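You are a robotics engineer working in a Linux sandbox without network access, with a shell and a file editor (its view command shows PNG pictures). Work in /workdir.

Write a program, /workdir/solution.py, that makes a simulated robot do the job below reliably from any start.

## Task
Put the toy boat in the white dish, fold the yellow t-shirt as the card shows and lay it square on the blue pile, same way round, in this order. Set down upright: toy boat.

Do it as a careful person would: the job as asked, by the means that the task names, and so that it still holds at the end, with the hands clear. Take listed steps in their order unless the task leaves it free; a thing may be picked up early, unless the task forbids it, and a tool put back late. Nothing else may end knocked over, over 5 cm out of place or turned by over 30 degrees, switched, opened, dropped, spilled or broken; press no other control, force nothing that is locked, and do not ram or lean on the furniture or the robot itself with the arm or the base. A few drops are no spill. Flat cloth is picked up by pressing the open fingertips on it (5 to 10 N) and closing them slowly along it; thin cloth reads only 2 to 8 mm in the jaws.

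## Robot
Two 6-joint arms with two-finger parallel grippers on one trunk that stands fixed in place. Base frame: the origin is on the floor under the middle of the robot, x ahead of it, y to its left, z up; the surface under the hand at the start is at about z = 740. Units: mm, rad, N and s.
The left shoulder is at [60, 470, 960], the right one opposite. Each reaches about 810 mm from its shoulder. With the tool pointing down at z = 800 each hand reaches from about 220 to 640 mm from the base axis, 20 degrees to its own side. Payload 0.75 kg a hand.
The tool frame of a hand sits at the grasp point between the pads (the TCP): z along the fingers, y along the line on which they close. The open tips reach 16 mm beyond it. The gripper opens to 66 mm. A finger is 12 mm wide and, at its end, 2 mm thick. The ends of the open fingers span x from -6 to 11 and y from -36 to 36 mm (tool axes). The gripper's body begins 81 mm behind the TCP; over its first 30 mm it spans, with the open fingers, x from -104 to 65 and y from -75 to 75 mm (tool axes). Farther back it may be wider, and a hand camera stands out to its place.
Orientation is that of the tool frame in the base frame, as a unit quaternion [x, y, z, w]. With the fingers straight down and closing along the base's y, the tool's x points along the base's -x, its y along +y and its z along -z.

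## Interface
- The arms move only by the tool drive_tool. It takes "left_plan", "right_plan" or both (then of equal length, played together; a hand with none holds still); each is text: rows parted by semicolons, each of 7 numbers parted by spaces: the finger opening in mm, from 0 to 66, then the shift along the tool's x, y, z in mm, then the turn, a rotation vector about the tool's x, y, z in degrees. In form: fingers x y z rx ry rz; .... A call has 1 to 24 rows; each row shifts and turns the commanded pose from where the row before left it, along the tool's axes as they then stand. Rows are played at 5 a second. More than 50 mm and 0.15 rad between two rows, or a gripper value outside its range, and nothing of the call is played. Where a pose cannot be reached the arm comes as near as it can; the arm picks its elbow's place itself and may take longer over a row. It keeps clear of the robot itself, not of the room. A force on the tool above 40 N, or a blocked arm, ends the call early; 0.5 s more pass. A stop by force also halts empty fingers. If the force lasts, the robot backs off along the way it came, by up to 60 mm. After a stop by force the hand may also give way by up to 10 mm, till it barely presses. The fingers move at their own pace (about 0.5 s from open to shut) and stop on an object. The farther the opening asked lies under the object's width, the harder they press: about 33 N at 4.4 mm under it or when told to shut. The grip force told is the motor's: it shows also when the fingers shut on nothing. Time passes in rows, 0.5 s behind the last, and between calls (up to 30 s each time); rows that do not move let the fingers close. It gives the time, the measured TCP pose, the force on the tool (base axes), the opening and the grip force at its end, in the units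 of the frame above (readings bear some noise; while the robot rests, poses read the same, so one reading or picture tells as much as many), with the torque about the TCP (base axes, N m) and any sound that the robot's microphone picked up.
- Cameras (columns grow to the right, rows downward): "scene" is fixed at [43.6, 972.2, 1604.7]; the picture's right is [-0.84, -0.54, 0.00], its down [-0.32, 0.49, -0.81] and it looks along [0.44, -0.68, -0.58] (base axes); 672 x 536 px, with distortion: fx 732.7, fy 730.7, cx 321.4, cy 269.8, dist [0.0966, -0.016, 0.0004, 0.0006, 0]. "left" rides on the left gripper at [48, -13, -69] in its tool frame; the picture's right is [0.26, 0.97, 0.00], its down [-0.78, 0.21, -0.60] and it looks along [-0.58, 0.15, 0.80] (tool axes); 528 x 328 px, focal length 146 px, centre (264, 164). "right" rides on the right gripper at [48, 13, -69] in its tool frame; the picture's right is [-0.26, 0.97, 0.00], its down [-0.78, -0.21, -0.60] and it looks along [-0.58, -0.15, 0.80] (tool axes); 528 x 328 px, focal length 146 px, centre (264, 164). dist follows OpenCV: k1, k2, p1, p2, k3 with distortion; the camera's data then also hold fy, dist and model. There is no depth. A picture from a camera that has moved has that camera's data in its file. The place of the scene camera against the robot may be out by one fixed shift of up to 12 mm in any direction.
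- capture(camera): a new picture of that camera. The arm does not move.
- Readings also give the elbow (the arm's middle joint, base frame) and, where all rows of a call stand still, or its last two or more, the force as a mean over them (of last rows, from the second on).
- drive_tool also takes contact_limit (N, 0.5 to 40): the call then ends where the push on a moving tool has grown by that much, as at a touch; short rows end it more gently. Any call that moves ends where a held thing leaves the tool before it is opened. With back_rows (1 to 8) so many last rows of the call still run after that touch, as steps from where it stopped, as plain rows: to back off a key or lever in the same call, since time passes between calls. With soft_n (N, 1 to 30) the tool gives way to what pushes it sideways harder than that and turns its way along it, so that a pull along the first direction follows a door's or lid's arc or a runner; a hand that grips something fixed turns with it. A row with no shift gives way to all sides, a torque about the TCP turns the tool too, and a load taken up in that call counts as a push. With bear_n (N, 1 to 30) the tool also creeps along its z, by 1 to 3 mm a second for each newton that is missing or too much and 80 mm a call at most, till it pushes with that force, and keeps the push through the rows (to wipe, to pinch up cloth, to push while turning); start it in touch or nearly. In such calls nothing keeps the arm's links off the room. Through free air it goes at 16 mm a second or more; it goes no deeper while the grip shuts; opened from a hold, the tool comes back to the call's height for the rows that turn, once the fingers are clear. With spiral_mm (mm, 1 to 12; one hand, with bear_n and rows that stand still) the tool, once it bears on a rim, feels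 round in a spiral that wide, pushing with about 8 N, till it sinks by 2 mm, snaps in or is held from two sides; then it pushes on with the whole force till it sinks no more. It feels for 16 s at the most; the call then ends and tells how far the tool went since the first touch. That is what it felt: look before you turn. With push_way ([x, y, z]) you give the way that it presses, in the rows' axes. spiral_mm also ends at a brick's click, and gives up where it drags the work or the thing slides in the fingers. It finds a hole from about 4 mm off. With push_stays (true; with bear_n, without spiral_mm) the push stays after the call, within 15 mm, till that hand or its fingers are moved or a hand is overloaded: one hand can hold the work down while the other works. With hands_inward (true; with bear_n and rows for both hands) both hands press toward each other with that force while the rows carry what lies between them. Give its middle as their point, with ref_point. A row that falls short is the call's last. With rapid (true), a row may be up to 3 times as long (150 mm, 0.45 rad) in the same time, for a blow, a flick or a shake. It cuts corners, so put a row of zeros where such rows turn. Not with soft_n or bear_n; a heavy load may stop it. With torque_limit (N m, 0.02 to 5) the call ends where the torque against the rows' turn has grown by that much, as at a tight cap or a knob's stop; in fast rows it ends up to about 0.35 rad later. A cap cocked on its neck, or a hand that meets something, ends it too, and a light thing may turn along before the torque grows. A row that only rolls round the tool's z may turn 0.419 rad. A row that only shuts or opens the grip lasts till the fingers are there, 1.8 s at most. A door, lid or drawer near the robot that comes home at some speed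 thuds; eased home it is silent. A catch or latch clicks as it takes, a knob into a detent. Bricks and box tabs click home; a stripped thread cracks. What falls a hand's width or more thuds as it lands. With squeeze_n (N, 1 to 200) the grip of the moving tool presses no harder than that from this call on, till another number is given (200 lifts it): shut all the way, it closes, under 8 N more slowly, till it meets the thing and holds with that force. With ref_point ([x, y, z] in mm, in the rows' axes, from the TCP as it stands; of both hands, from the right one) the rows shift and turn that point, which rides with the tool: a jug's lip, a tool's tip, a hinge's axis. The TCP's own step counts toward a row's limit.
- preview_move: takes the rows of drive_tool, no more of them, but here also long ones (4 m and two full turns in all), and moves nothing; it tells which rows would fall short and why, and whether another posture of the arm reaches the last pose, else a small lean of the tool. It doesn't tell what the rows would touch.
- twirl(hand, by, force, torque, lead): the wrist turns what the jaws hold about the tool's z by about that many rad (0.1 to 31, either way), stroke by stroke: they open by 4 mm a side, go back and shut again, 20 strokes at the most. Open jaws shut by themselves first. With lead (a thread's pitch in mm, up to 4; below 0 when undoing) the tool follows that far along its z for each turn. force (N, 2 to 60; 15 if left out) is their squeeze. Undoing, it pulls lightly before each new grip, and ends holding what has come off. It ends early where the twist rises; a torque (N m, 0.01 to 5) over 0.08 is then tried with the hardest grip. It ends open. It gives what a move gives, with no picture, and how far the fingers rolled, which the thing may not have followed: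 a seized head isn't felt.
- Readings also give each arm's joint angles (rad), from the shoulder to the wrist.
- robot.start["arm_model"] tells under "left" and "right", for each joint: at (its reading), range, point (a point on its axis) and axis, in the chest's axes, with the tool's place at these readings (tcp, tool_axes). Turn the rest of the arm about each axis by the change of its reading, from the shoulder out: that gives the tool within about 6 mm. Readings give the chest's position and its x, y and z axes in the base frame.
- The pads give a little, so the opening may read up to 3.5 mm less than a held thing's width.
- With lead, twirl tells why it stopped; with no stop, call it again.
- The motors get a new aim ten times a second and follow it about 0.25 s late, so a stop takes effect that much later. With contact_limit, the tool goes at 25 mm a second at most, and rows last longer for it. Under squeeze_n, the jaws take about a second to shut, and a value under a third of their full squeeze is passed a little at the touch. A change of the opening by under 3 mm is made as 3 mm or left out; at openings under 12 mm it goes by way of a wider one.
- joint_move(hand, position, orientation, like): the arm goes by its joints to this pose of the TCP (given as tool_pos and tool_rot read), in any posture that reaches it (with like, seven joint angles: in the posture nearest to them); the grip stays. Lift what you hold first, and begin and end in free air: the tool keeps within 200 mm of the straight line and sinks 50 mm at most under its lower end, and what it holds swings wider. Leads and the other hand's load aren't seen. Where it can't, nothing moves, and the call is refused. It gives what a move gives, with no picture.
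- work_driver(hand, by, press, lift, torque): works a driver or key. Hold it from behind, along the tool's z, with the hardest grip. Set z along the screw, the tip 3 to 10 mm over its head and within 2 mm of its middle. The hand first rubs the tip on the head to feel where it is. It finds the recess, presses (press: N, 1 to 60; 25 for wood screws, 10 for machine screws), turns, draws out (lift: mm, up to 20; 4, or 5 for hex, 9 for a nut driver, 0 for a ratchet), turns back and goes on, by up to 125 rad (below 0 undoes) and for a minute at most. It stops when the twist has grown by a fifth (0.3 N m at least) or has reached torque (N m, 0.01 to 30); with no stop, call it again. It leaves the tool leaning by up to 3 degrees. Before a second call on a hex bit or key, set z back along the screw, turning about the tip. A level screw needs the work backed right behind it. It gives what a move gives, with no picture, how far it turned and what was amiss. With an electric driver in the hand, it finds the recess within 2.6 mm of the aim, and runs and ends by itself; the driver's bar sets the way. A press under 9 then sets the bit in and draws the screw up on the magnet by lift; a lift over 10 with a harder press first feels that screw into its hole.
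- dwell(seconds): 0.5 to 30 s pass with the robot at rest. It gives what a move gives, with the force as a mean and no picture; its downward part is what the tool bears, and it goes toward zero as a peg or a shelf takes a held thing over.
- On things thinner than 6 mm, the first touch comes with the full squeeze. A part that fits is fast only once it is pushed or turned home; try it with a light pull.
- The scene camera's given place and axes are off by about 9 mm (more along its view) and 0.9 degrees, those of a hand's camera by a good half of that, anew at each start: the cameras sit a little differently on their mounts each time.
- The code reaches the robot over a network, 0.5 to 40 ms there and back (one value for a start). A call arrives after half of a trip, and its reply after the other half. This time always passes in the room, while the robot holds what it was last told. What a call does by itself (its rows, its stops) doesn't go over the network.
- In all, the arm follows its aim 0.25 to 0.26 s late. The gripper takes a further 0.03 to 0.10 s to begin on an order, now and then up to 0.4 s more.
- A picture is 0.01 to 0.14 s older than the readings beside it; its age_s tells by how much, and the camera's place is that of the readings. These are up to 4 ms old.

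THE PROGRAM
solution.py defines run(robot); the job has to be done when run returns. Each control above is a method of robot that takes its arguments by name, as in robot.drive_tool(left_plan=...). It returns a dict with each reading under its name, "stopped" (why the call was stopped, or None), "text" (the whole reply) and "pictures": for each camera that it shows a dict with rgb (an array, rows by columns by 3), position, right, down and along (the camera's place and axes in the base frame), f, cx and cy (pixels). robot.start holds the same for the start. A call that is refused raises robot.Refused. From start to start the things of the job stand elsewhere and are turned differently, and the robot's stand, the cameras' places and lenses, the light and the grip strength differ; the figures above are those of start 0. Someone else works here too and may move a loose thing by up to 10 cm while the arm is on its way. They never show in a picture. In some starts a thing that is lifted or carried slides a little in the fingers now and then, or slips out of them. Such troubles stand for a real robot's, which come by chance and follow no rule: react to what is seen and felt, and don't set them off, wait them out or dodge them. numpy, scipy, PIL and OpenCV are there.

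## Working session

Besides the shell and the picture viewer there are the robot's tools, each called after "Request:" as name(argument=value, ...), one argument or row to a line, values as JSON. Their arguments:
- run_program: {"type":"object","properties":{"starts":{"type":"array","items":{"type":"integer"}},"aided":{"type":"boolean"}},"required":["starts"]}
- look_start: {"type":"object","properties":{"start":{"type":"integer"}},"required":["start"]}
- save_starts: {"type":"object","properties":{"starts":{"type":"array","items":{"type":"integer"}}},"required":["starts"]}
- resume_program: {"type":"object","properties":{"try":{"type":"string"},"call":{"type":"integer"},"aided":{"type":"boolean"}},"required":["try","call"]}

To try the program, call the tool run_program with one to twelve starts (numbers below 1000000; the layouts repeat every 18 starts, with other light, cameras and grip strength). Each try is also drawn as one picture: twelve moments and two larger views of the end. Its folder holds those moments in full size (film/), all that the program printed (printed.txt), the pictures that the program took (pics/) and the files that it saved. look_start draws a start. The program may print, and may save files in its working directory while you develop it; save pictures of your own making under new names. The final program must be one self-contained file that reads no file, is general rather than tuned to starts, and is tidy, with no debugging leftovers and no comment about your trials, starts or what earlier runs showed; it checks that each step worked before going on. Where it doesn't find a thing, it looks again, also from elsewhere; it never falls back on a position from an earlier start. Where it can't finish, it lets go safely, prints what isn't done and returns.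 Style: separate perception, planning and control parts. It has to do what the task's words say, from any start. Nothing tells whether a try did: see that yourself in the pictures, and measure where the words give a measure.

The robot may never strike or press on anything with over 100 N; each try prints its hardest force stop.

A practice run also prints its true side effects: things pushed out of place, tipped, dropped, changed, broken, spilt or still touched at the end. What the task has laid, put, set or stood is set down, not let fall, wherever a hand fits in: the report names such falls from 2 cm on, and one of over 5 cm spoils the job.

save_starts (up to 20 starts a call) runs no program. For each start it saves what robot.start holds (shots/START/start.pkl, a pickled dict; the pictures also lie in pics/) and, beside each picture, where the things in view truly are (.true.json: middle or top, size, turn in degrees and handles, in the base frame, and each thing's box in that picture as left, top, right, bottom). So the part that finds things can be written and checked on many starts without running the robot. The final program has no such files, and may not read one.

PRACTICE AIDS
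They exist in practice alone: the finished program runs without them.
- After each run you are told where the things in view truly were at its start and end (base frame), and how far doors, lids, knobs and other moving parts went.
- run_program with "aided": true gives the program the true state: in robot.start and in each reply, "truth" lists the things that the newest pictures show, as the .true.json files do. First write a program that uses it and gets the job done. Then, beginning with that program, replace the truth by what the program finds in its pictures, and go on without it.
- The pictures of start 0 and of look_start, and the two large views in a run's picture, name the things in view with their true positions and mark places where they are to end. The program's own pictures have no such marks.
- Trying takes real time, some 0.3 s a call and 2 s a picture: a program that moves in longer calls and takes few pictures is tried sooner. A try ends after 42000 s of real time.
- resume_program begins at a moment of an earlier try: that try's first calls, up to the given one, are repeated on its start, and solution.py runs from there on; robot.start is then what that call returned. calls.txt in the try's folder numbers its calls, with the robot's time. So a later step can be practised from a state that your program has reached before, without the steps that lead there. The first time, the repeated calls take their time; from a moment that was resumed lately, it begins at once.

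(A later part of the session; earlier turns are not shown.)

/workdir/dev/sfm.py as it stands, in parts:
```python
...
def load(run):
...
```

```bash
cd /workdir; cat dev/src/p30_calib.py dev/src/p40_see.py dev/src/p45_find.py
```

```text
# ======================================================================================
# Perception: cameras and their calibration
# ======================================================================================

class Shot:
    """A picture of a hand's camera, with the readings at which it was taken."""

    def __init__(self, hand, picture, tool, opening):
        self.hand, self.opening = hand, opening
        self.rgb = np.asarray(picture["rgb"])
        self.focal = picture["f"]
        self.centre = np.array([picture["cx"], picture["cy"]]) - 0.5
        self.joints = inverse(hand, tool)
        axes = Rotation.from_matrix(np.array([picture[k] for k in ("right", "down", "along")]).T).as_matrix()
        self.mount = Pose(tool.R.T @ (picture["position"] - tool.p), tool.R.T @ axes)
        self.place(np.zeros(12))

    def place(self, errors):
        """Sets the camera's pose from six joint offsets and the mount's shift and turn."""
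        tool = forward(self.hand, self.joints + errors[:6])
        self.position = tool.p + tool.R @ (self.mount.p + errors[6:9])
        self.axes = tool.R @ from_rotvec(errors[9:]) @ self.mount.R
        return self

    def local_rays(self, pixels):
        return unit(at_height((np.asarray(pixels, float) - self.centre) / self.focal, 1.0))

    def rays(self, pixels):
        return self.local_rays(pixels) @ self.axes.T

    def on_plane(self, pixels, z):
        rays = self.rays(pixels)
        return self.position + rays * ((z - self.position[2]) / np.minimum(rays[..., 2:], -1e-3))

    def project(self, points):
        local = (points - self.position) @ self.axes
        depth = local[..., 2:]
        return np.where(depth > 5, local[..., :2] / np.maximum(depth, 5) * self.focal + self.centre, -1e4)


def features(shot):
    """SIFT points of the room, as pixels and descriptors; the black robot is left out."""
    top = shot.rgb.max(axis=2).astype(int)
    black = ((top < 45) & (top - shot.rgb.min(axis=2) < 10)).astype(np.uint8)
    free = 1 - cv2.dilate(cv2.morphologyEx(black, cv2.MORPH_OPEN, np.ones((7, 7))), np.ones((11, 11)))
    grey = cv2.resize(cv2.cvtColor(shot.rgb, cv2.COLOR_RGB2GRAY), None, fx=1.5, fy=1.5,
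                      interpolation=cv2.INTER_CUBIC)
    sift = cv2.SIFT_create(1200, contrastThreshold=0.02, enable_precise_upscale=True)
    points, words = sift.detectAndCompute(grey, cv2.resize(free, grey.shape[::-1]))
    if len(points) < 2:
        return np.zeros((0, 2)), np.zeros((0, 128), np.float32)
    pixels = (np.array([point.pt for point in points]) + 0.5) / 1.5 - 0.5
    return pixels, np.sqrt(words / np.maximum(words.sum(axis=1, keepdims=True), 1))


class Matches:
    """Points of the room that were recognised in two pictures each."""

    def __init__(self, shots):
        self.shots = shots
        found = [features(shot) for shot in shots]
        index, rays = [], []
        for a, b in itertools.combinations(range(len(shots)), 2):
            (pixels_a, words_a), (pixels_b, words_b) = found[a], found[b]
            if min(len(words_a), len(words_b)) < 2 or norm(shots[a].position - shots[b].position) < 30:
                continue
            gap = 2 - 2 * words_a @ words_b.T
            best, least = gap.argmin(axis=1), np.partition(gap, 1, axis=1)
            keep = (least[:, 0] < 0.6 * least[:, 1]) & (gap.argmin(axis=0)[best] == np.arange(len(best)))
            index.append(np.tile([a, b], (keep.sum(), 1)))
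            rays.append(np.stack([shots[a].local_rays(pixels_a[keep]),
                                  shots[b].local_rays(pixels_b[best[keep]])], axis=1))
        self.index, self.local = np.concatenate(index), np.concatenate(rays)

    def _lines(self):
        positions = np.array([shot.position for shot in self.shots])[self.index]
        axes = np.array([shot.axes for shot in self.shots])[self.index]
        return positions, np.einsum("nkij,nkj->nki", axes, self.local)

    def misses(self):
        """The angle by which the two rays of each match pass each other."""
        positions, rays = self._lines()
        normals = np.cross(unit(positions[:, 1] - positions[:, 0])[:, None], rays)
        return (normals[:, 0] * rays[:, 1]).sum(axis=1) / np.sqrt((normals ** 2).sum(axis=(1, 2)) + 1e-4)

    def points(self):
        """Where the rays of the good, well separated matches cross."""
        positions, rays = self._lines()
        normal = np.cross(rays[:, 0], rays[:, 1])
        across = np.cross(positions[:, 1] - positions[:, 0], rays[:, 1])
        along = (across * normal).sum(axis=1) / np.maximum(norm(normal) ** 2, 1e-9)
        keep = (np.abs(self.misses()) < 0.003) & (norm(normal) > 0.15) & (along > 50)
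        return (positions[:, 0] + rays[:, 0] * along[:, None])[keep]


ERROR_SPREAD = np.array([0.017, 0.006, 0.006, 0.05, 0.035, 0.025, 4.5, 4.5, 4.5, 0.008, 0.008, 0.008])


def calibrate(matches):
    """Each arm's joint offsets and camera mount, such that the matched rays meet."""
    def errors_of(x):
        return dict(zip(HANDS, x.reshape(2, -1) * ERROR_SPREAD))

    def misses(x):
        errors = errors_of(x)
        for shot in matches.shots:
            shot.place(errors[shot.hand])
        return matches.misses()

    x = np.zeros(2 * len(ERROR_SPREAD))
    for scale in np.geomspace(0.05, 0.0015, 16).tolist() + [0.0015] * 4:
        miss = misses(x)
        slope = np.array([(misses(x + step) - miss) / 1e-3 for step in np.eye(len(x)) * 1e-3]).T
        weight = 0.15 / scale ** 2 / (1 + (miss / scale) ** 2) ** 2
        x -= np.linalg.solve((slope.T * weight) @ slope + np.eye(len(x)), slope.T @ (weight * miss) + x)
    return errors_of(x), int(np.sum(np.abs(misses(x)) < 0.003))


# ======================================================================================
# Perception: views from above
# ======================================================================================

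def clear_of_fingers(shots):
    """The part of a hand camera's picture that its open fingers leave free."""
    stack = np.array([cv2.blur(shot.rgb, (3, 3)) for shot in shots]).astype(int)
    level = stack.max(axis=3)
    black = (level < 90) & (level - stack.min(axis=3) < 12 + level // 8)
    fingers = (black.mean(axis=0) > 0.7).astype(np.uint8)
    fingers[:70] = 0
    fingers = cv2.dilate(cv2.morphologyEx(fingers, cv2.MORPH_OPEN, np.ones((3, 3))), np.ones((11, 11)))
    return np.cumsum(fingers, axis=0) == 0


class Grid:
    """Square cells over a part of the table; rows run along x, columns along y."""

    def __init__(self, low, high, cell):
        self.low, self.cell = np.array(low, float), cell
        self.shape = tuple(np.ceil((np.array(high) - self.low) / cell).astype(int) + 1)
        self.xy = self.low + np.moveaxis(np.indices(self.shape), 0, -1) * cell

    @classmethod
    def around(cls, centre, radius, cell):
        return cls(np.asarray(centre)[:2] - radius, np.asarray(centre)[:2] + radius, cell)

    def sample(self, values, points, outside=0.0):
        index = (np.asarray(points, float)[..., :2] - self.low) / self.cell
        flat = ndimage.map_coordinates(np.asarray(values, np.float32), index.reshape(-1, 2).T, order=1, cval=outside)
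        return flat.reshape(index.shape[:-1])

    def fill(self, polygon):
        mask = np.zeros(self.shape, np.uint8)
        corners = np.round((np.asarray(polygon)[:, 1::-1] - self.low[::-1]) / self.cell * 16).astype(np.int32)
        return cv2.fillPoly(mask, [corners], 1, shift=4) > 0

    def depth(self, mask):
        """Distance to the mask's outline: positive inside it, negative outside."""
        inner, outer = (cv2.distanceTransform(m.astype(np.uint8), cv2.DIST_L2, 0) for m in (mask, ~mask))
        return np.clip((inner - outer + np.where(mask, -0.5, 0.5)) * self.cell, -2000, 2000)

    def disc(self, radius):
        size = 2 * int(round(radius / self.cell)) + 1
        return cv2.getStructuringElement(cv2.MORPH_ELLIPSE, (size, size))

    def opened(self, mask, radius):
        return cv2.morphologyEx(mask.astype(np.uint8), cv2.MORPH_OPEN, self.disc(radius)) > 0

    def closed(self, mask, radius):
        return cv2.morphologyEx(mask.astype(np.uint8), cv2.MORPH_CLOSE, self.disc(radius)) > 0

    def area(self, mask):
        return mask.sum() * self.cell ** 2


def largest(mask):
    labels, count = ndimage.label(mask)
    return labels == 1 + np.bincount(labels.ravel())[1:].argmax() if count else mask


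def flatten(shot, grid, z):
    """A picture laid onto the level plane at z, and how well it shows each cell (0: not at all)."""
    points = at_height(grid.xy, z)
    pixels = shot.project(points).astype(np.float32)
    picture = cv2.remap(shot.colour, pixels, None, cv2.INTER_CUBIC)
    seen = cv2.remap(shot.free, pixels, None, cv2.INTER_LINEAR)
    sight = shot.position - points
    steepness = np.maximum(sight[..., 2], 0) / norm(sight)
    return picture, (seen * steepness ** 4 * (300 / norm(sight)) ** 2).astype(np.float32)


def mosaic(shots, grid, z, sharpness=4):
    """The pictures merged on a level plane, each cell mostly from the one that shows it best."""
    total, weights = np.zeros(grid.shape + (3,)), np.zeros(grid.shape)
    for shot in shots:
        picture, quality = flatten(shot, grid, z)
        weight = quality.astype(float) ** sharpness
        total += picture * weight[..., None]
        weights += weight
    return (total / np.maximum(weights, 1e-300)[..., None]).astype(np.float32), weights ** (1 / sharpness)


def table_colour(rgb, free):
    """The commonest bright and nearly neutral colour in a picture."""
    pixels = rgb[free].astype(float)[::7] + 1
    top = pixels.max(axis=1)
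    pale = pixels[(top > 60) & (top - pixels.min(axis=1) < 0.3 * top)]
    return np.median(pale, axis=0) if len(pale) > 300 else None


class Eyes:
    """Takes calibrated pictures whose colours are scaled so that the table is near (1, 1, 1)."""

    def __init__(self, arms, shots, errors):
        self.arms, self.errors = arms, errors
        self.free, self.tint = {}, {}
        for hand in HANDS:
            own = [shot for shot in shots if shot.hand == hand]
            clear = clear_of_fingers(own)
            inside = cv2.distanceTransform(np.pad(clear, 1).astype(np.uint8), cv2.DIST_L2, 3)[1:-1, 1:-1]
            self.free[hand] = np.clip((inside - 2) / 14, 0, 1)
            colours = [table_colour(shot.rgb, clear) for shot in own]
            self.tint[hand] = np.median([c for c in colours if c is not None], axis=0)
        for shot in shots:
            self.develop(shot)

    def develop(self, shot):
        shot.colour = (shot.rgb / self.tint[shot.hand]).astype(np.float32)
        level = shot.colour.max(axis=2)
        black = (level < 0.42) & (level - shot.colour.min(axis=2) < 0.06 + 0.15 * level)
        black = cv2.dilate(cv2.morphologyEx(black.astype(np.uint8), cv2.MORPH_OPEN, np.ones((5, 5))), np.ones((5, 5)))
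        shot.free = self.free[shot.hand] * np.where(black, 0.05, 1).astype(np.float32)
        return shot.place(self.errors[shot.hand])

    def shoot(self, hand):
        return self.develop(self.arms.capture(hand))


# ======================================================================================
# Perception: the things on the table
# ======================================================================================

class Box(namedtuple("Box", "centre yaw size")):
    """A level rectangle; its first side runs along `yaw`."""

    @classmethod
    def around(cls, points):
        centre, size, angle = cv2.minAreaRect(np.asarray(points, np.float32))
        box = cls(np.array(centre), np.radians(angle), np.array(size))
        return box if size[0] >= size[1] else cls(box.centre, box.yaw + np.pi / 2, box.size[::-1])

    def reversed(self):
        return self._replace(yaw=wrap(self.yaw + np.pi))

    def local(self, points):
        return turned(np.asarray(points)[..., :2] - self.centre, -self.yaw)

    def world(self, points):
        return self.centre + turned(points, self.yaw)

    def corners(self, margin=0.0):
        return self.world(np.array([[1, 1], [1, -1], [-1, -1], [-1, 1]]) * (self.size / 2 + margin))

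    def distance(self, points):
        """Distance to the rectangle's outline, negative inside it."""
        beyond = np.abs(self.local(points)) - self.size / 2
        return norm(np.maximum(beyond, 0)) + np.minimum(beyond.max(axis=-1), 0)


def excess(picture, channel, over):
    """By which share of it one colour channel exceeds another."""
    return (picture[..., channel] - picture[..., over]) / (np.maximum(picture[..., channel], 0) + 0.05)


def is_red(picture):
    return excess(picture, 0, 1) > 0.45


def is_blue(picture):
    return excess(picture, 2, 0) > 0.3


def is_yellow(picture):
    return (excess(picture, 1, 2) > 0.37) & ~is_red(picture)


def blobs(mask):
    labels, count = ndimage.label(mask)
    return [labels == label for label in range(1, count + 1)]


def hull(grid, mask):
    return cv2.convexHull(grid.xy[mask].astype(np.float32))[:, 0].astype(float)


ROOM = Grid((40, -860), (960, 700), 4.0)
BENCH = Grid((120, -620), (840, 580), 2.5)


def find_table(shots):
    """The outline of the table top."""
    picture, _ = mosaic(shots, ROOM, TABLE_Z)
    level = picture.max(axis=2)
    pale = (level > 0.55) & (level - picture.min(axis=2) < 0.16 * level)
    top = largest(ROOM.opened(pale | is_blue(picture) | is_yellow(picture), 24))
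    return hull(ROOM, top) if top.any() else None


def find_card(points):
    """The ground that the leaning card stands on, from points on its printed face."""
    points = points[(points[:, 2] > TABLE_Z + 40) & (points[:, 2] < TABLE_Z + 280) & (norm(points[:, :2]) < 1200)]
    if len(points) < 60:
        return None
    trios = points[np.random.default_rng(0).integers(len(points), size=(300, 3))]
    normals = np.cross(trios[:, 1] - trios[:, 0], trios[:, 2] - trios[:, 0])
    near = np.abs(((points[:, None] - trios[:, 0]) * unit(normals)).sum(axis=2)) < 8
    face = points[near[:, np.argmax(near.sum(axis=0) * (norm(normals) > 1))]]
    middle = face.mean(axis=0)
    normal = np.linalg.svd(face - middle, full_matrices=False)[2][2]
    normal *= np.sign(-normal[:2] @ middle[:2])
    back = -unit(normal[:2])
    foot = middle[:2] - back * (middle[2] - TABLE_Z) * normal[2] / norm(normal[:2])
    low, high = np.percentile((face[:, :2] - foot) @ left_of(back), [1, 99])
    return Box(foot + back * 85 + left_of(back) * (low + high) / 2, heading(back), np.array([170, high - low + 90]))


def find_pile(shots, z):
    """The top shirt of the blue pile; the box's yaw points to its collar."""
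    rough = largest(ROOM.opened(is_blue(mosaic(shots, ROOM, z)[0]), 32))
    if ROOM.area(rough) < 15000:
        return None
    grid = Grid.around(ROOM.xy[rough].mean(axis=0), 210, 1.5)
    picture, _ = mosaic(shots, grid, z)
    blue = largest(grid.opened(is_blue(picture), 4))
    lit = picture[..., 2] > 0.55 * np.median(picture[blue, 2])
    top = ndimage.binary_fill_holes(largest(grid.opened(blue & lit, 4)))
    pile = Box.around(grid.xy[top])
    along, across = np.moveaxis(pile.local(grid.xy), -1, 0)
    neckline = grid.fill(hull(grid, top)) & ~top & (np.abs(across) < pile.size[1] / 4)
    return pile if np.sign(along[neckline]).sum() > 0 else pile.reversed()


def find_dish(shots, grid, keep_out):
    """The rim of the dish: the bright, rounded rectangle that best stands out from the table."""
    picture, quality = mosaic(shots, grid, TABLE_Z + 18)
    white = cv2.GaussianBlur(picture.min(axis=2), None, 0.7)
    best, best_contrast = None, 1.08
    for level in np.arange(0.85, 1.7, 0.05):
        bright = grid.opened(ndimage.binary_fill_holes((white > level) & (quality > 0)), 12)
        for blob in blobs(bright):
            if not 5000 < grid.area(blob) < 25000:
                continue
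            box = Box.around(grid.xy[blob])
            if (grid.area(blob) < 0.85 * box.size.prod() or box.size[0] > 1.7 * box.size[1]
                    or any(thing.distance(box.centre) < 30 for thing in keep_out)):
                continue
            inner, outer = (grid.sample(white, np.linspace(c, np.roll(c, 1, axis=0), 14)[2:-2]).mean(axis=0)
                            for c in (box.corners(-2), box.corners(5)))
            contrast = np.sort(inner / np.maximum(outer, 0.1))[:2].mean()
            if contrast > best_contrast:
                best, best_contrast = box, contrast
    return best


def find_boat(shots, grid, deck_z):
    """The boat's hull: a red blob of its size that isn't a print on the shirt. Yaw points to the bow."""
    picture, _ = mosaic(shots, grid, deck_z)
    red, yellow = is_red(picture), is_yellow(picture)
    hulls = []
    for blob in blobs(grid.closed(red, 10)):
        if grid.area(blob) > 200:
            box = Box.around(grid.xy[blob])
            around = np.abs(box.distance(grid.xy) - 12) < 8
            if 25 < box.size[0] < 100 and 14 < box.size[1] < 60 and yellow[around].mean() < 0.5:
                hulls.append(blob)
    if not hulls:
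        return None
    points = grid.xy[grid.fill(hull(grid, max(hulls, key=np.sum)))]
    yaw = heading(np.linalg.eigh(np.cov(points.T))[1][:, 1])
    low, high = (f(turned(points, -yaw), axis=0) for f in (np.min, np.max))
    boat = Box(turned((low + high) / 2, yaw), yaw, high - low)
    return boat if boat.local(points)[:, 0].mean() < 0 else boat.reversed()


def find_yellow(shots, room, z):
    """Where the yellow shirt lies, as a mask on the ROOM grid."""
    yellow = is_yellow(mosaic(shots, ROOM, z)[0]) & (room.card.distance(ROOM.xy) > 0)
    yellow &= ROOM.depth(ROOM.fill(room.table)) > -40
    return ndimage.binary_fill_holes(largest(ROOM.closed(ROOM.opened(yellow, 8), 8)))


Room = namedtuple("Room", "table card pile pile_z dish")
```

```bash
cd /workdir; cat dev/src/p50_plan.py dev/src/p60_job.py
```

```text
# ======================================================================================
# Planning: poses of the hands
# ======================================================================================

CAMERA_MOUNT = np.array([48.0, 0.0, -69.0])


def least_lean(hand, pose_at, most=1.65):
    """The first of the poses pose_at(lean) that the arm reaches, or None."""
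    for lean in np.arange(0.0, most, 0.02):
        pose = pose_at(lean)
        if within_span(hand, pose):
            return pose if reachable(hand, pose) else None
    return None


def pinch_pose(hand, tip, closing):
    """Both fingertips level, closing as nearly along the wanted direction as the reach allows."""
    toward = azimuth(hand, tip)
    off = wrap(2 * (closing + np.pi / 2 - toward)) / 2
    for share in np.linspace(1, 0, 11):
        pose = least_lean(hand, lambda lean: tip_pose(tip, tool_axes(toward + share * off, lean)), 0.9)
        if pose is not None:
            return pose
    return None


def yaw_of(pose):
    """The tool's yaw, once its lean is taken out."""
    swing = np.cross(pose.R[:, 2], -UP)
    upright = from_rotvec(unit(swing) * np.arccos(np.clip(-pose.R[2, 2], -1, 1))) @ pose.R
    return heading(-upright[:, 0])


def view_pose(hand, target, distance, yaw=None):
    """Has the hand's camera look at a point, from as steeply above as it can."""
    toward = azimuth(hand, target)

    def pose_at(lean):
        axes = tool_axes(toward if yaw is None else yaw, lean, toward)
        sight = axes @ unit([-0.07, 0.0, 1.0])
        return Pose(np.asarray(target, float) - sight * distance - axes @ CAMERA_MOUNT, axes)

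    return least_lean(hand, pose_at, 1.2)


def moved(pose, shift):
    return Pose(pose.p + shift, pose.R)


# ======================================================================================
# Planning: the boat
# ======================================================================================

DECK_Z = TABLE_Z + 15
DISH_FLOOR, DISH_RIM, HEAP_HEIGHT = 5.0, 22.0, 85.0

Berth = namedtuple("Berth", "centre z yaw cost")
Carry = namedtuple("Carry", "hand take stand")


def boat_grip(hand, tip, yaw, pitch):
    """A pose that closes across a hull lying along `yaw`, rolled only as far as the reach demands."""
    side = yaw + np.copysign(np.pi / 2, wrap(azimuth(hand, tip) - yaw))
    roll_axis = np.array([np.sin(side), -np.cos(side), 0.0])
    return least_lean(hand, lambda roll: tip_pose(tip, from_rotvec(roll_axis * roll) @ tool_axes(yaw, pitch)), 0.6)


def plan_boat_carry(hand, boat, berths):
    """Poses to take the boat and to stand it in one of the berths, with the jaws as level as can be."""
    hold = np.array([-0.1 * boat.size[0], 0.0])
    best, best_cost = None, np.inf
    for flip, pitch in itertools.product((0, np.pi), np.arange(0.0, 0.8, 0.1)):
        take = boat_grip(hand, at_height(boat.world(hold), TABLE_Z + 5), boat.yaw + flip, pitch)
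        if take is None or abs(wrap(boat.yaw + flip - azimuth(hand, boat.centre))) > 2.0:
            continue
        for berth, nod in itertools.product(berths, (0.0, -0.15, 0.15, -0.3, 0.3)):
            cost = take.R[2, 1] ** 2 + 0.1 * pitch ** 2 + nod ** 2 + berth.cost
            if cost < best_cost:
                tip = at_height(berth.centre + turned(hold, berth.yaw - flip), berth.z + 5 + 20 * abs(nod))
                stand = boat_grip(hand, tip, berth.yaw, pitch + nod)
                if stand is not None and cost + stand.R[2, 1] ** 2 < best_cost:
                    best, best_cost = Carry(hand, take, stand), cost + stand.R[2, 1] ** 2
    return best


def plan_boat(room, shirt, boat):
    """Straight into the dish if one hand can do that well, else first to where the other takes over."""
    nearest = min(HANDS, key=lambda hand: norm(room.dish.centre - SHOULDER[hand][:2]))
    direct = plan_boat_carry(nearest, boat, dish_berths(nearest, room.dish))
    if direct is not None and abs(direct.take.R[2, 1]) < 0.33:
        return direct
    return plan_boat_carry(other(nearest), boat, handover_berths(other(nearest), room, shirt, boat)) or direct


def dish_berths(hand, dish):
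    return [Berth(dish.centre, TABLE_Z + DISH_FLOOR, azimuth(hand, dish.centre) + off, 0.02 * abs(off))
            for off in (0, -0.3, 0.3, -0.6, 0.6)]


def handover_berths(hand, room, shirt, boat):
    """Free spots on the table where the other hand can take the boat over and go on to the dish."""
    taker, spots = other(hand), ROOM.xy[::5, ::5].reshape(-1, 2)
    heap = ROOM.depth(shirt)
    free = np.minimum.reduce([room.dish.distance(spots), room.pile.distance(spots), -ROOM.sample(heap, spots),
                              room.card.distance(spots) - 40, ROOM.sample(ROOM.depth(ROOM.fill(room.table)), spots)])
    reach = np.maximum(*(norm(spots - SHOULDER[h][:2]) for h in HANDS))
    over_heap = (ROOM.sample(heap, np.linspace(spots, room.dish.centre, 8)) > 0).mean(axis=0)
    way = norm(spots - boat.centre) + norm(spots - room.dish.centre)
    cost = (np.maximum(reach - 600, 0) + 6 * np.maximum(45 - free, 0) + 0.5 * way + 400 * over_heap) / 1000
    berths = []
    for index in np.argsort(cost)[:12]:
        spot = spots[index]
        lean = max(norm(spot - SHOULDER[taker][:2]) - 560, 0) / 220
        for yaw in np.radians(np.arange(-45, 46, 15)):
            roll = lean * np.sin(yaw - azimuth(taker, spot))
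            berths.append(Berth(spot, TABLE_Z, yaw, cost[index] + roll ** 2))
    return berths


def obstacle_heights(room, shirt):
    """How high a carried boat has to be over each cell of the ROOM grid."""
    heights = np.zeros(ROOM.shape)
    for near, height in ((room.dish.distance(ROOM.xy) < 55, DISH_RIM),
                         (room.pile.distance(ROOM.xy) < 55, room.pile_z - TABLE_Z + 8),
                         (ROOM.depth(shirt) > -35, HEAP_HEIGHT)):
        heights[near] = np.maximum(heights[near], height)
    return heights


def low_route(start, end, heights):
    """Points from start to end, as (x, y, lift), that go round high things rather than over them."""
    best, best_cost = None, np.inf
    share = np.linspace(0, 1, int(norm(end - start) / 30) + 3)
    for bulge in np.arange(-120, 121, 15):
        points = start + np.outer(share, end - start) + np.outer(np.sin(np.pi * share), left_of(unit(end - start))) * bulge
        lift = ndimage.maximum_filter1d(ROOM.sample(heights, points), 3) + 16
        cost = lift.sum() + abs(bulge)
        if cost < best_cost:
            best, best_cost = np.column_stack([points, lift]), cost
    return best


# ======================================================================================
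# The job: looking round
# ======================================================================================

# x, distance to the hand's own side, z, then yaw, lean and its azimuth in degrees inward
SURVEY_VIEWS = [(330, 170, 1090, 0, 8, 0), (400, 170, 1090, 10, 35, 10), (340, 160, 960, -30, 35, -5),
                (460, 190, 970, 45, 25, 50), (400, 320, 1100, 55, 35, 60), (310, 290, 990, 85, 25, 40),
                (400, 350, 950, 15, 35, 45), (340, 410, 1110, 0, 15, 0), (450, 250, 1060, -25, 25, 10),
                (250, 170, 1070, 10, 0, 0)]


def survey_pose(hand, view):
    x, side, z, *angles = view
    yaw, lean, toward = np.radians(angles)
    return Pose(np.array([x, -MIRROR[hand] * side, z], float),
                tool_axes(MIRROR[hand] * yaw, lean, MIRROR[hand] * toward))


def parked(hand):
    return survey_pose(hand, (330, 370, 1000, 15, 0, 0))


class Bench:
    """The robot at its table: arms, cameras and what stands where."""

    def __init__(self, robot):
        self.arms = Arms(robot)
        self.eyes = self.room = None

    def survey(self):
        """Calibrates arms and cameras on a round of pictures, and finds the things in them."""
        arms, shots = self.arms, []
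        for hand in HANDS:
            arms.anchor(hand, survey_pose(hand, SURVEY_VIEWS[0]))
        for view in SURVEY_VIEWS:
            arms.go({hand: survey_pose(hand, view) for hand in HANDS})
            shots += [arms.capture(hand) for hand in HANDS]
        matches = Matches(shots)
        errors, agreeing = calibrate(matches)
        if agreeing < 200:
            raise Trouble("the pictures don't agree well enough to calibrate the arms")
        arms.set_offsets({hand: errors[hand][:6] for hand in HANDS})
        self.eyes = Eyes(arms, shots, errors)
        self.dump = (shots, errors, matches.points())  #DBG
        pile_z = TABLE_Z + 35
        table, card, pile = find_table(shots), find_card(matches.points()), find_pile(shots, pile_z)
        self.room = Room(table, card, pile, pile_z, find_dish(shots, BENCH, [card, pile]))
        return shots

    def travel(self, poses, grips={}):
        """Takes empty hands to new poses, high enough over the things; the other hand makes room."""
        arms, poses = self.arms, dict(poses)
        for hand in list(poses):
            if other(hand) not in poses and norm(arms.goal[other(hand)].p - poses[hand].p) < 420:
                poses[other(hand)] = parked(other(hand))
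        for hand in arms.adrift & set(poses):
            arms.move(Leg({hand: moved(arms.goal[hand], UP * max(TABLE_Z + 150 - arms.goal[hand].p[2], 0))}))
            arms.anchor(hand, arms.goal[hand])
        legs = []
        for share in (0.15, 0.85):
            via = {}
            for hand, pose in poses.items():
                between = blend(arms.goal[hand], pose, share)
                floor = TABLE_Z + min(125, 30 + 0.6 * norm((pose.p - arms.goal[hand].p)[:2]))
                via[hand] = moved(between, UP * max(floor - between.p[2], 0))
            legs.append(Leg(via, grips if share > 0.5 else {}, TRAVEL_STEP))
        arms.move(*legs, Leg(poses, step=40), Leg())

    def look(self, targets, distance, yaw=None):
        """One picture for each hand and its target."""
        self.travel({hand: view_pose(hand, target, distance, yaw) for hand, target in targets.items()},
                    {hand: OPEN for hand in targets})
        return [self.eyes.shoot(hand) for hand in targets]


TRAVEL_STEP = 75.0


def nearest_hand(point):
    return min(HANDS, key=lambda hand: norm(point[:2] - SHOULDER[hand][:2]))


# ======================================================================================
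# The job: the boat
# ======================================================================================

class BoatJob:
    def __init__(self, bench, shots):
        self.bench, self.arms = bench, bench.arms
        self.shirt = find_yellow(shots, bench.room, TABLE_Z + 25)
        self.boat = find_boat(shots, BENCH, DECK_Z)

    def look_at_boat(self, hand, near):
        shots = self.bench.look({hand: at_height(near, DECK_Z)}, 220)
        return find_boat(shots, Grid.around(near, 150, 1.25), DECK_Z)

    def carry(self, plan):
        hand, arms = plan.hand, self.arms
        rise = {name: UP * 20 * abs(pose.R[2, 1]) for name, pose in (("take", plan.take), ("stand", plan.stand))}
        take, stand = moved(plan.take, rise["take"]), moved(plan.stand, rise["stand"])
        self.bench.travel({hand: moved(take, UP * 40)}, {hand: 52.0})
        arms.move(Leg({hand: moved(take, UP * 6)}, step=20))
        arms.settle([hand])
        arms.move(Leg({hand: take}), Leg(grips={hand: SHUT}), squeeze_n=20)
        print('grip', arms.opening[hand], arms.tip(hand) - tip_of(take))  #DBG
        if arms.opening[hand] < 12:
            arms.move(Leg(grips={hand: OPEN}), Leg({hand: moved(take, UP * 80)}), squeeze_n=200)
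            return False
        route = low_route(tip_of(take)[:2], tip_of(stand)[:2], obstacle_heights(self.bench.room, self.shirt))
        legs = []
        for share, (x, y, lift) in zip(np.linspace(0, 1, len(route)), route):
            legs.append(Leg({hand: tip_pose([x, y, TABLE_Z + 8 + lift], blend(take, stand, share).R)}, step=35))
        held = arms.move(*legs, Leg({hand: moved(stand, UP * 12)}, step=20))
        if held:
            arms.settle([hand])
            arms.move(Leg({hand: moved(stand, -UP * 2)}, step=7), Leg())
            print('down', arms.opening[hand], arms.tip(hand) - tip_of(stand), arms.force[hand])  #DBG
        arms.move(Leg(grips={hand: 46.0}), Leg(), Leg({hand: moved(arms.goal[hand], UP * 70)}, step=25), squeeze_n=200)
        return held

    def run(self):
        near = self.boat.centre
        for _ in range(8):
            room = self.bench.room
            boat = self.look_at_boat(nearest_hand(near), near)
            print('boat', boat)  #DBG
            if room.dish.distance(boat.corners()).max() < -3:
                return
            plan = plan_boat(room, self.shirt, boat)
            self.carry(plan)
            near = self.arms.tip(plan.hand)[:2]
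        raise Trouble("the boat is not in the dish")
```

```bash
cd /workdir; cat dev/src/p70_cloth.py dev/exp.py solution.py dev/harness.py dev/build.py dev/o.sh dev/mont.py dev/viz.py
```

```text
# ======================================================================================
# The job: handling cloth
# ======================================================================================

class ClothHands:
    """Pinches, carries and lets go of cloth with one hand or both."""

    def __init__(self, bench):
        self.bench, self.arms = bench, bench.arms
        self.yaw = {}

    def pinch(self, grasps, opening=30.0, z=TABLE_Z, hover=36.0, press=7.0):
        """Presses the open fingertips on {hand: (point, closing direction)} and shuts them."""
        arms = self.arms
        poses = {hand: pinch_pose(hand, at_height(point, z), closing) for hand, (point, closing) in grasps.items()}
        self.bench.travel({h: moved(pose, UP * hover) for h, pose in poses.items()}, {h: opening for h in poses})
        arms.move(Leg({h: moved(pose, UP * 14) for h, pose in poses.items()}, step=14))
        arms.settle(list(poses), tries=1)
        print('  hover', arms.time, *[(h, arms.tip(h) - tip_of(poses[h]), arms.force[h]) for h in poses])  #DBG
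        arms.move(Leg({h: moved(pose, -UP * 2) for h, pose in poses.items()}, step=9))
        arms.move(Leg(grips={h: opening for h in poses}, rows=4), bear_n=press)
        print('  pressed', arms.time, *[(h, arms.tip(h) - tip_of(poses[h]), arms.force[h]) for h in poses], arms.robot.last['text'].split('chest axes')[1][50:])  #DBG
        arms.move(Leg(grips={h: SHUT for h in poses}), squeeze_n=200)
        print('  shut', arms.time, *[(h, arms.opening[h], arms.tip(h) - tip_of(poses[h])) for h in poses])  #DBG
        self.yaw.update({hand: yaw_of(pose) for hand, pose in poses.items()})
        arms.adrift.update(poses)
        return all(arms.opening[h] > 1.0 for h in poses)

    def tips(self):
        return {hand: tip_of(self.arms.goal[hand]) for hand in self.yaw}

    def leg(self, tips, step=30.0, yaws={}):
        """Takes the fingertips straight to {hand: point}."""
        self.yaw.update(yaws)
        return Leg({hand: tip_pose(tip, tool_axes(self.yaw[hand])) for hand, tip in tips.items()}, step=step)

    def release(self, hands=None, opening=30.0, away={}):
        arms, hands = self.arms, hands or list(self.yaw)
        arms.move(Leg(grips={h: opening for h in hands}), Leg(),
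                  Leg({h: moved(arms.goal[h], away.get(h, 0) + UP * 6) for h in hands}, step=15),
                  Leg({h: moved(arms.goal[h], away.get(h, 0) + UP * 60) for h in hands}, step=27))
        for hand in hands:
            del self.yaw[hand]


import sys; sys.path.insert(0,'/workdir/dev')
from harness import *
from core import *
from viz import *
import traceback
WORK=Grid((120,-460),(720,480),1.25)
def overview(B,R,tag,c=-140,z=745):
    S=[]
    for x in (250,490):
        S+=B.look({'left':np.array([x,c+150,z]),'right':np.array([x,c-150,z])},400,0.0)
    save(B,R,tag,S,z); return S
def save(B,R,tag,S,z=745):
    m,q=mosaic(S,WORK,z); im=top(m,scale=170); axes(im,WORK); t=R.truth.get('yellow t-shirt')
    if t:
        for i,p in enumerate(t['own_corners']): dot(im,WORK,p,t=str(i))
        dot(im,WORK,t['neck'],t='n')
    cv2.imwrite(f'm_{tag}.png',im)
    slim=[]
    for s in S:
        import copy; s=copy.copy(s); s.colour=s.colour.astype(np.float16); s.free=s.free.astype(np.float16); slim.append(s)
    pickle.dump((slim,t,B.room),open(f's_{tag}.pkl','wb'))
    R.say(tag,{k:v for k,v in (t or {}).items() if k not in('box','name','corners')})
def scene(R,tag):
    p=R.capture(camera='scene')['pictures']['scene']; cv2.imwrite(f'v_{tag}.png',np.asarray(p['rgb'])[...,::-1])
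def prefix(robot,boat=True):
    R=Spy(robot); B=Bench(R); S=B.survey(); pickle.dump(B.dump+(R.truth,),open('survey.pkl','wb')); R.say('surveyed')
    pickle.dump((B.eyes.errors,B.eyes.free,B.eyes.tint,B.room),open('bench.pkl','wb'))
    if boat:
        try: BoatJob(B,S).run()
        except Exception: traceback.print_exc(file=sys.stdout)
        R.say('boat done',R.truth.get('toy boat'))
    return R,B,S
def keys(R):
    t=R.truth['yellow t-shirt']; return np.array(t['own_corners']),np.array(t['neck']),np.array(t['centre'])

def resumed(robot,src):
    R=Spy(robot); R.start=R.dwell(seconds=0.5); B=Bench(R)
    E,free,tint,B.room=pickle.load(open(f'/workdir/runs/{src}/bench.pkl','rb')); pickle.dump((E,free,tint,B.room),open('bench.pkl','wb'))
    B.arms.set_offsets({h:E[h][:6] for h in HANDS}); ey=Eyes.__new__(Eyes); ey.arms,ey.errors,ey.free,ey.tint=B.arms,E,free,tint; B.eyes=ey
    R.capture(camera='left'); R.capture(camera='right')
    return R,B,ClothHands(B)
def two(x,y,s,z): return {'left':np.array([x,y+s/2,z],float),'right':np.array([x,y-s/2,z],float)}
def arc(C,ends,height,step=22,n=6,zend=752):
    t=C.tips(); L=[]
    for a in np.linspace(0,np.pi,n+1)[1:]:
        L.append(C.leg({h:at_height(t[h][:2]+(ends[h][:2]-t[h][:2])*(1-np.cos(a))/2,745+(zend-745)*min(1,2*a/np.pi)+(height[h] if isinstance(height,dict) else height)*np.sin(a)) for h in ends},step))
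    return L
def near(B,R,tag,p=(400,-150),hand='right'):
    S=B.look({hand:np.array([p[0]-110,p[1],745.])},400,0.0)+B.look({hand:np.array([p[0]+110,p[1],745.])},400,0.0); save(B,R,tag,S); return S
import sys; sys.path.insert(0,'/workdir/dev')
from exp import *
def run(robot):
    R,B,C=resumed(robot,'006_start6'); A=B.arms; Y=np.pi/2; V=lambda *a: np.array(a,float)
    try:
        C.pinch({'left':(V(607,20),np.radians(45)),'right':(V(620,-262),np.radians(-45))})
        t=C.tips(); s=norm(t['left']-t['right'])+6; th=np.radians(18); a=direction(th); l=left_of(a); hem=V(620,-152)
        def T(u,z): return {'left':at_height(hem+a*u+l*s/2,z),'right':at_height(hem+a*u-l*s/2,z)}
        A.move(C.leg(two(580,-125,s,800),25),C.leg(T(-260,1100),40,{'left':-0.6,'right':0.6}),C.leg(T(-400,1205),36),C.leg(T(-425,1190),12))
        R.say('hang',A.tip('left'),A.tip('right'))
        A.move(C.leg(T(-420,1170),20),C.leg(T(-50,780),36),C.leg(T(-14,747),20))
        R.say('laid',A.tip('left'),A.tip('right'))
        C.release(opening=24,away={'left':at_height(a*8+l*8,0),'right':at_height(a*8-l*8,0)})
        overview(B,R,'lay',-170)
    except Exception: traceback.print_exc(file=sys.stdout)
import os,sys,time,pickle,json
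os.environ['OMP_NUM_THREADS']=os.environ['OPENBLAS_NUM_THREADS']='1'
import numpy as np, cv2
cv2.setNumThreads(1)
np.set_printoptions(precision=1,suppress=True,linewidth=220)
class Spy:
    def __init__(s,robot):
        s._r=robot; s.start=robot.start; s.Refused=robot.Refused; s.n=0; s.t0=time.time(); s.t=robot.start.get('time_s',0)
        s.truth={}; s._truth(robot.start); s.f=open('calls.log','w',buffering=1); s.limit=1e9
        sys.stdout=open('out.txt','w',buffering=1)
        s.no=int(os.getcwd().split('start')[-1].split('_')[0])
    def _truth(s,r):
        seen=set()
        for t in r.get('truth',[]):
            k=t['name']+('_top' if 'top' in t else '')
            if k=='folded blue t-shirt' and t['centre'][2]<760: continue
            s.truth[k]=t
    def __getattr__(s,name):
        f=getattr(s._r,name)
        def g(**kw):
            if time.time()-s.t0>s.limit: raise SystemExit
            r=f(**kw); s.n+=1; s._truth(r); s.t=r.get('time_s',s.t); s.last=r
            s.f.write(json.dumps(dict(n=s.n,name=name,real=round(time.time()-s.t0,1),kw=kw,r={k:v for k,v in r.items() if k not in('pictures','text','truth')},shirt=s.truth.get('yellow t-shirt') if name=='capture' else None))+'\n')
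            if r.get('stopped'): s.say('STOPPED',r['stopped'])
            return r
        return g
    def say(s,*a): print(f'[{s.n} t={s.t} r={time.time()-s.t0:.0f}]',*a)
import glob,re,sys
src=''.join(open(f).read() for f in sorted(glob.glob('/workdir/dev/src/p*.py')))
open('/workdir/dev/core.py','w').write(src)
final=''.join(l for l in src.splitlines(True) if '#DBG' not in l).rstrip()+'\n'
open('/workdir/dev/final.py','w').write(final)
#!/bin/bash
for d in "$@"; do echo "== $d"; sed 's/array//g; s/np.float64//g; s/[()]//g; s/  */ /g' /workdir/runs/$d/out.txt | cut -c1-${W:-230} | grep -v "${X:-^boat\|^grip\|^down}"; done
import sys,glob,cv2,numpy as np,os
def mont(files,out,cols=4,w=None,labels=None):
    ims=[cv2.imread(f) if isinstance(f,str) else f for f in files]
    w=w or max(i.shape[1] for i in ims)
    ims=[cv2.resize(i,(w,int(i.shape[0]*w/i.shape[1])),interpolation=cv2.INTER_AREA if w<i.shape[1] else cv2.INTER_CUBIC) for i in ims]
    rows=[]
    for r in range(0,len(ims),cols):
        row=ims[r:r+cols]; h=max(i.shape[0] for i in row); W=np.zeros((h,w*cols,3),np.uint8)
        for k,i in enumerate(row):
            W[:i.shape[0],k*w:(k+1)*w]=i
            f=files[r+k]; t=labels[r+k] if labels else (os.path.basename(f)[:-4] if isinstance(f,str) else '')
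            cv2.putText(W,t,(k*w+3,14),0,.5,(0,0,0),3); cv2.putText(W,t,(k*w+3,14),0,.5,(0,255,0),1)
        rows.append(W)
    cv2.imwrite(out,np.vstack(rows))
if __name__=='__main__':
    cols,w=int(sys.argv[1]),int(sys.argv[2])
    mont(sys.argv[3:],'/tmp/m.png',cols,w or None)
from core import *
def top(img,grid=None,scale=150):
    """top view with +x up, +y left"""
    im=np.clip(img*scale,0,255).astype(np.uint8) if img.dtype!=np.uint8 else img
    if im.ndim==2: im=np.dstack([im]*3)
    return np.ascontiguousarray(im[::-1,::-1,::-1])
def px(grid,p):
    i=(np.asarray(p,float)[...,:2]-grid.low)/grid.cell
    return np.round(np.stack([grid.shape[1]-1-i[...,1],grid.shape[0]-1-i[...,0]],-1)).astype(np.int32)
def poly(im,grid,pts,c=(0,255,0),closed=True): cv2.polylines(im,[px(grid,pts)],closed,c,1,cv2.LINE_AA)
def dot(im,grid,p,c=(0,0,255),r=2,t=None):
    q=tuple(int(v) for v in px(grid,p)); cv2.circle(im,q,r,c,-1)
    if t: cv2.putText(im,t,(q[0]+3,q[1]-3),0,.4,c,1)
def box(t): return np.array(t['centre'][:2])+turned(np.array([[1,1],[1,-1],[-1,-1],[-1,1]])*np.array(t['size'][:2])/2,np.radians(t['yaw']))
def axes(im,grid,step=100):
    hi=grid.xy[-1,-1]
    for x in np.arange(np.ceil(grid.low[0]/step)*step,hi[0],step):
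        for y in np.arange(np.ceil(grid.low[1]/step)*step,hi[1],step): dot(im,grid,(x,y),(255,255,255) if y else (0,0,0),1)
```

View /workdir/start0/pics/000_scene.png

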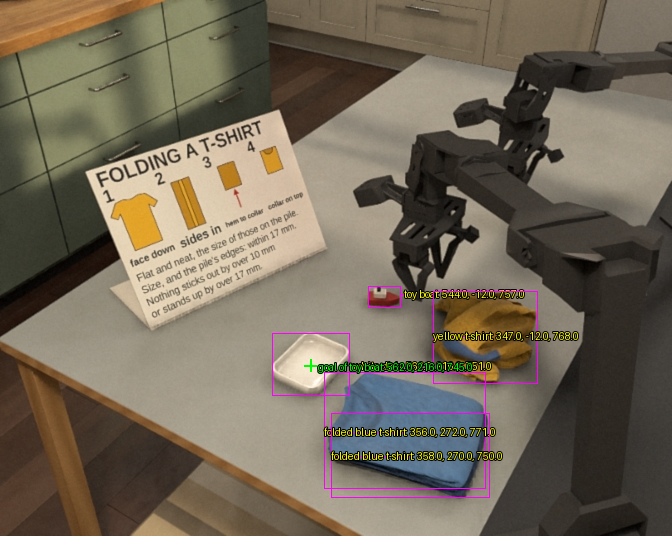

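```bash
cd /workdir; ls runs/00[6-9]_start6/*.png runs/010_start6/*.png; python3 dev/mont.py 3 500 runs/006_start6/m_*.png runs/007_start6/m_*.png runs/009_start6/m_*.png runs/010_start6/m_*.png; cat shots/0/*.true.json 2>/dev/null | head -c 2500; ls shots/0 shots/0/*
```

```text
runs/006_start6/film.png
runs/006_start6/m_lay.png
runs/006_start6/v_hang.png
runs/006_start6/v_laid.png
runs/007_start6/film.png
runs/007_start6/m_lay.png
runs/007_start6/v_hang.png
runs/008_start6/film.png
runs/008_start6/m_a.png
runs/008_start6/m_b.png
runs/008_start6/m_c.png
runs/009_start6/film.png
runs/009_start6/m_a.png
runs/009_start6/m_b.png
runs/009_start6/m_c.png
runs/009_start6/m_d.png
runs/009_start6/v_d.png
runs/010_start6/film.png
runs/010_start6/m_lay.png
shots/0/start.pkl

shots/0:
pics
start.pkl

shots/0/pics:
000_left.json
000_left.png
000_left.true.json
000_right.json
000_right.png
000_right.true.json
000_scene.json
000_scene.png
000_scene.true.json
```

View /tmp/m.png

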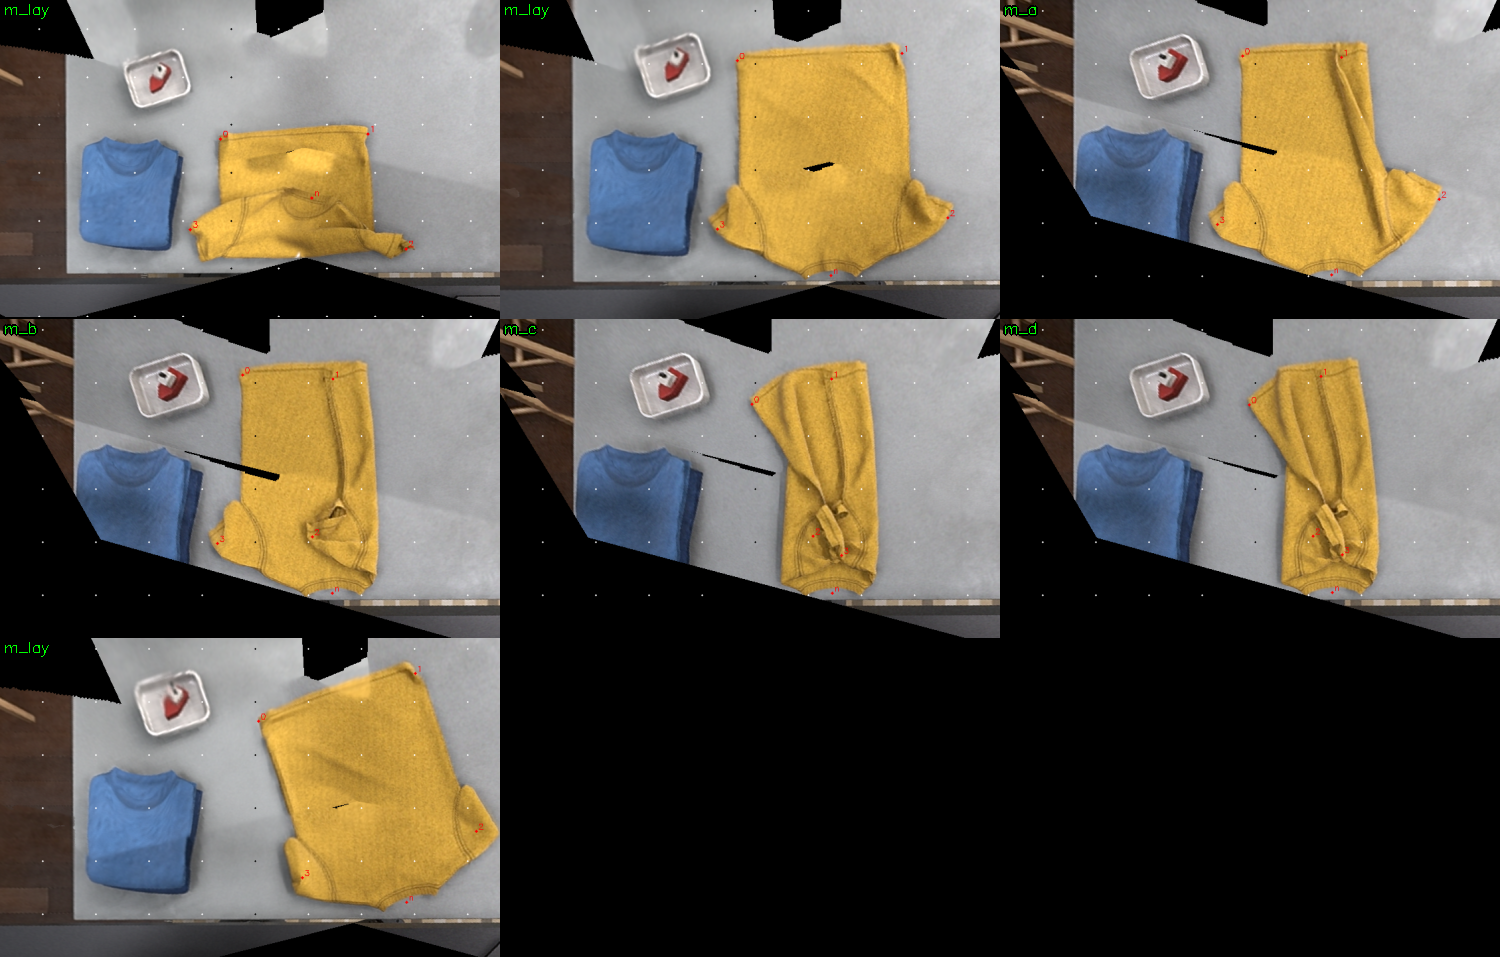

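```bash
cd /workdir; python3 -c "
import json
for t in json.load(open('shots/0/pics/000_scene.true.json')): print(t)
" 2>&1 | cut -c1-900; dev/o.sh 010_start6 009_start6 | cut -c1-420; ls runs/010_start6; tail -5 runs/010_start6/calls.txt | cut -c1-200
```

```text
time_s
things
== 010_start6
 hover 150.0 'left', [-2.8, 0.2, 7.6], [-10.5, 8. , 5.2] 'right', [-3.9, -0.7, 6.7], [-12.5, -4.5, 1.8]
 pressed 152.2 'left', [ 4.4, -4.3, 7.4], [-11.6, 8.5, 11.6] 'right', [2.4, 1.7, 1.4], [-11.5, -3. , 10.1] 04, 0.0001, 1.0]]
 shut 154.0 'left', 2.8, [ 3.6, -5.8, 7.4] 'right', 3.0, [1.8, 4.1, 1.4]
[14 t=159.0 r=134] hang [ 177.3 -150.2 1179.7] [ 261.2 -417.6 1189.2]
[15 t=163.6 r=176] laid [557. -26.3 747.2] [ 648.3 -292.8 742.4]
[26 t=173.6 r=207] lay {'centre': [408.0, -224.0, 745.0], 'top_z': 768.0, 'own_corners': [[564.0, -6.0, 742.0], [654.0, -301.0, 742.0], [356.0, -416.0, 741.0], [269.0, -89.0, 741.0]], 'lies_open': 0.92, 'neck': [222.0, -285.0, 742
== 009_start6
 pressed 'right', [ 1.8, -1.5, 1.1], [-13.2, -4.7, 6.1]
 shut 'right', 2.2, [ 1.8, -0.4, 1.2]
[19 t=161.9 r=163] a {'centre': [402.0, -125.0, 745.0], 'top_z': 768.0, 'own_corners': [[615.0, 24.0, 748.0], [612.0, -163.0, 755.0], [345.0, -346.0, 742.0], [298.0, 71.0, 741.0]], 'lies_open': 0.83, 'neck': [203.0, -144.0, 744.0]
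 pressed 'right', [2.3, 0.5, 0.9], [-6.2, -1.3, 23.2]
 shut 'right', 2.2, [4.1, 3.7, 0.9]
[30 t=177.3 r=320] b {'centre': [399.0, -108.0, 746.0], 'top_z': 780.0, 'own_corners': [[615.0, 24.0, 748.0], [608.0, -146.0, 758.0], [310.0, -107.0, 756.0], [298.0, 71.0, 741.0]], 'lies_open': 0.73, 'neck': [204.0, -145.0, 743.0]
 pressed 'left', [ 2.3, -4.6, 3.3], [-2.7, 5.6, 3.1]
 shut 'left', 3.8, [ 2. , -4.5, 2.8]
[42 t=199.6 r=532] c {'centre': [395.0, -136.0, 750.0], 'top_z': 785.0, 'own_corners': [[560.0, 6.0, 751.0], [607.0, -144.0, 758.0], [311.0, -109.0, 755.0], [275.0, -163.0, 770.0]], 'lies_open': 0.52, 'neck': [204.0, -145.0, 742.0
 pressed 'right', [3.9, 3.3, 6.9], [-12.9, -10.3, 9.2]
 shut 'right', 3.2, [5.5, 2.5, 6.9]
[49 t=212.6 r=620] STOPPED stopped in row 4 right hand: the held thing left the tool; the commanded pose is now the measured one
TEXT about the tool's z of: [2.443, -3.491]
chest position: [0.2, 0.0, 960.0]
chest axes: [[1.0, 0.0, 0.0], [0.0, 1.0, 0.0], [0.0, 0.0, 1.0]]
stopped in row 4 right hand: the held thing left the tool; the commanded pose is now the measured one
[57 t=219.3 r=631] d {'centre': [396.0, -133.0, 749.0], 'top_z': 785.0, 'own_corners': [[559.0, 11.0, 751.0], [613.0, -124.0, 749.0], [311.0, -109.0, 755.0], [276.0, -164.0, 770.0]], 'lies_open': 0.52, 'neck': [205.0, -145.0, 742.
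bench.pkl
calls.log
calls.txt
film
film.png
m_lay.png
out.txt
pics
printed.txt
s_lay.pkl
solution.py
128 171.7 s capture
129 171.8 s capture
130 173.6 s drive_tool
131 173.6 s capture
132 173.6 s capture
```

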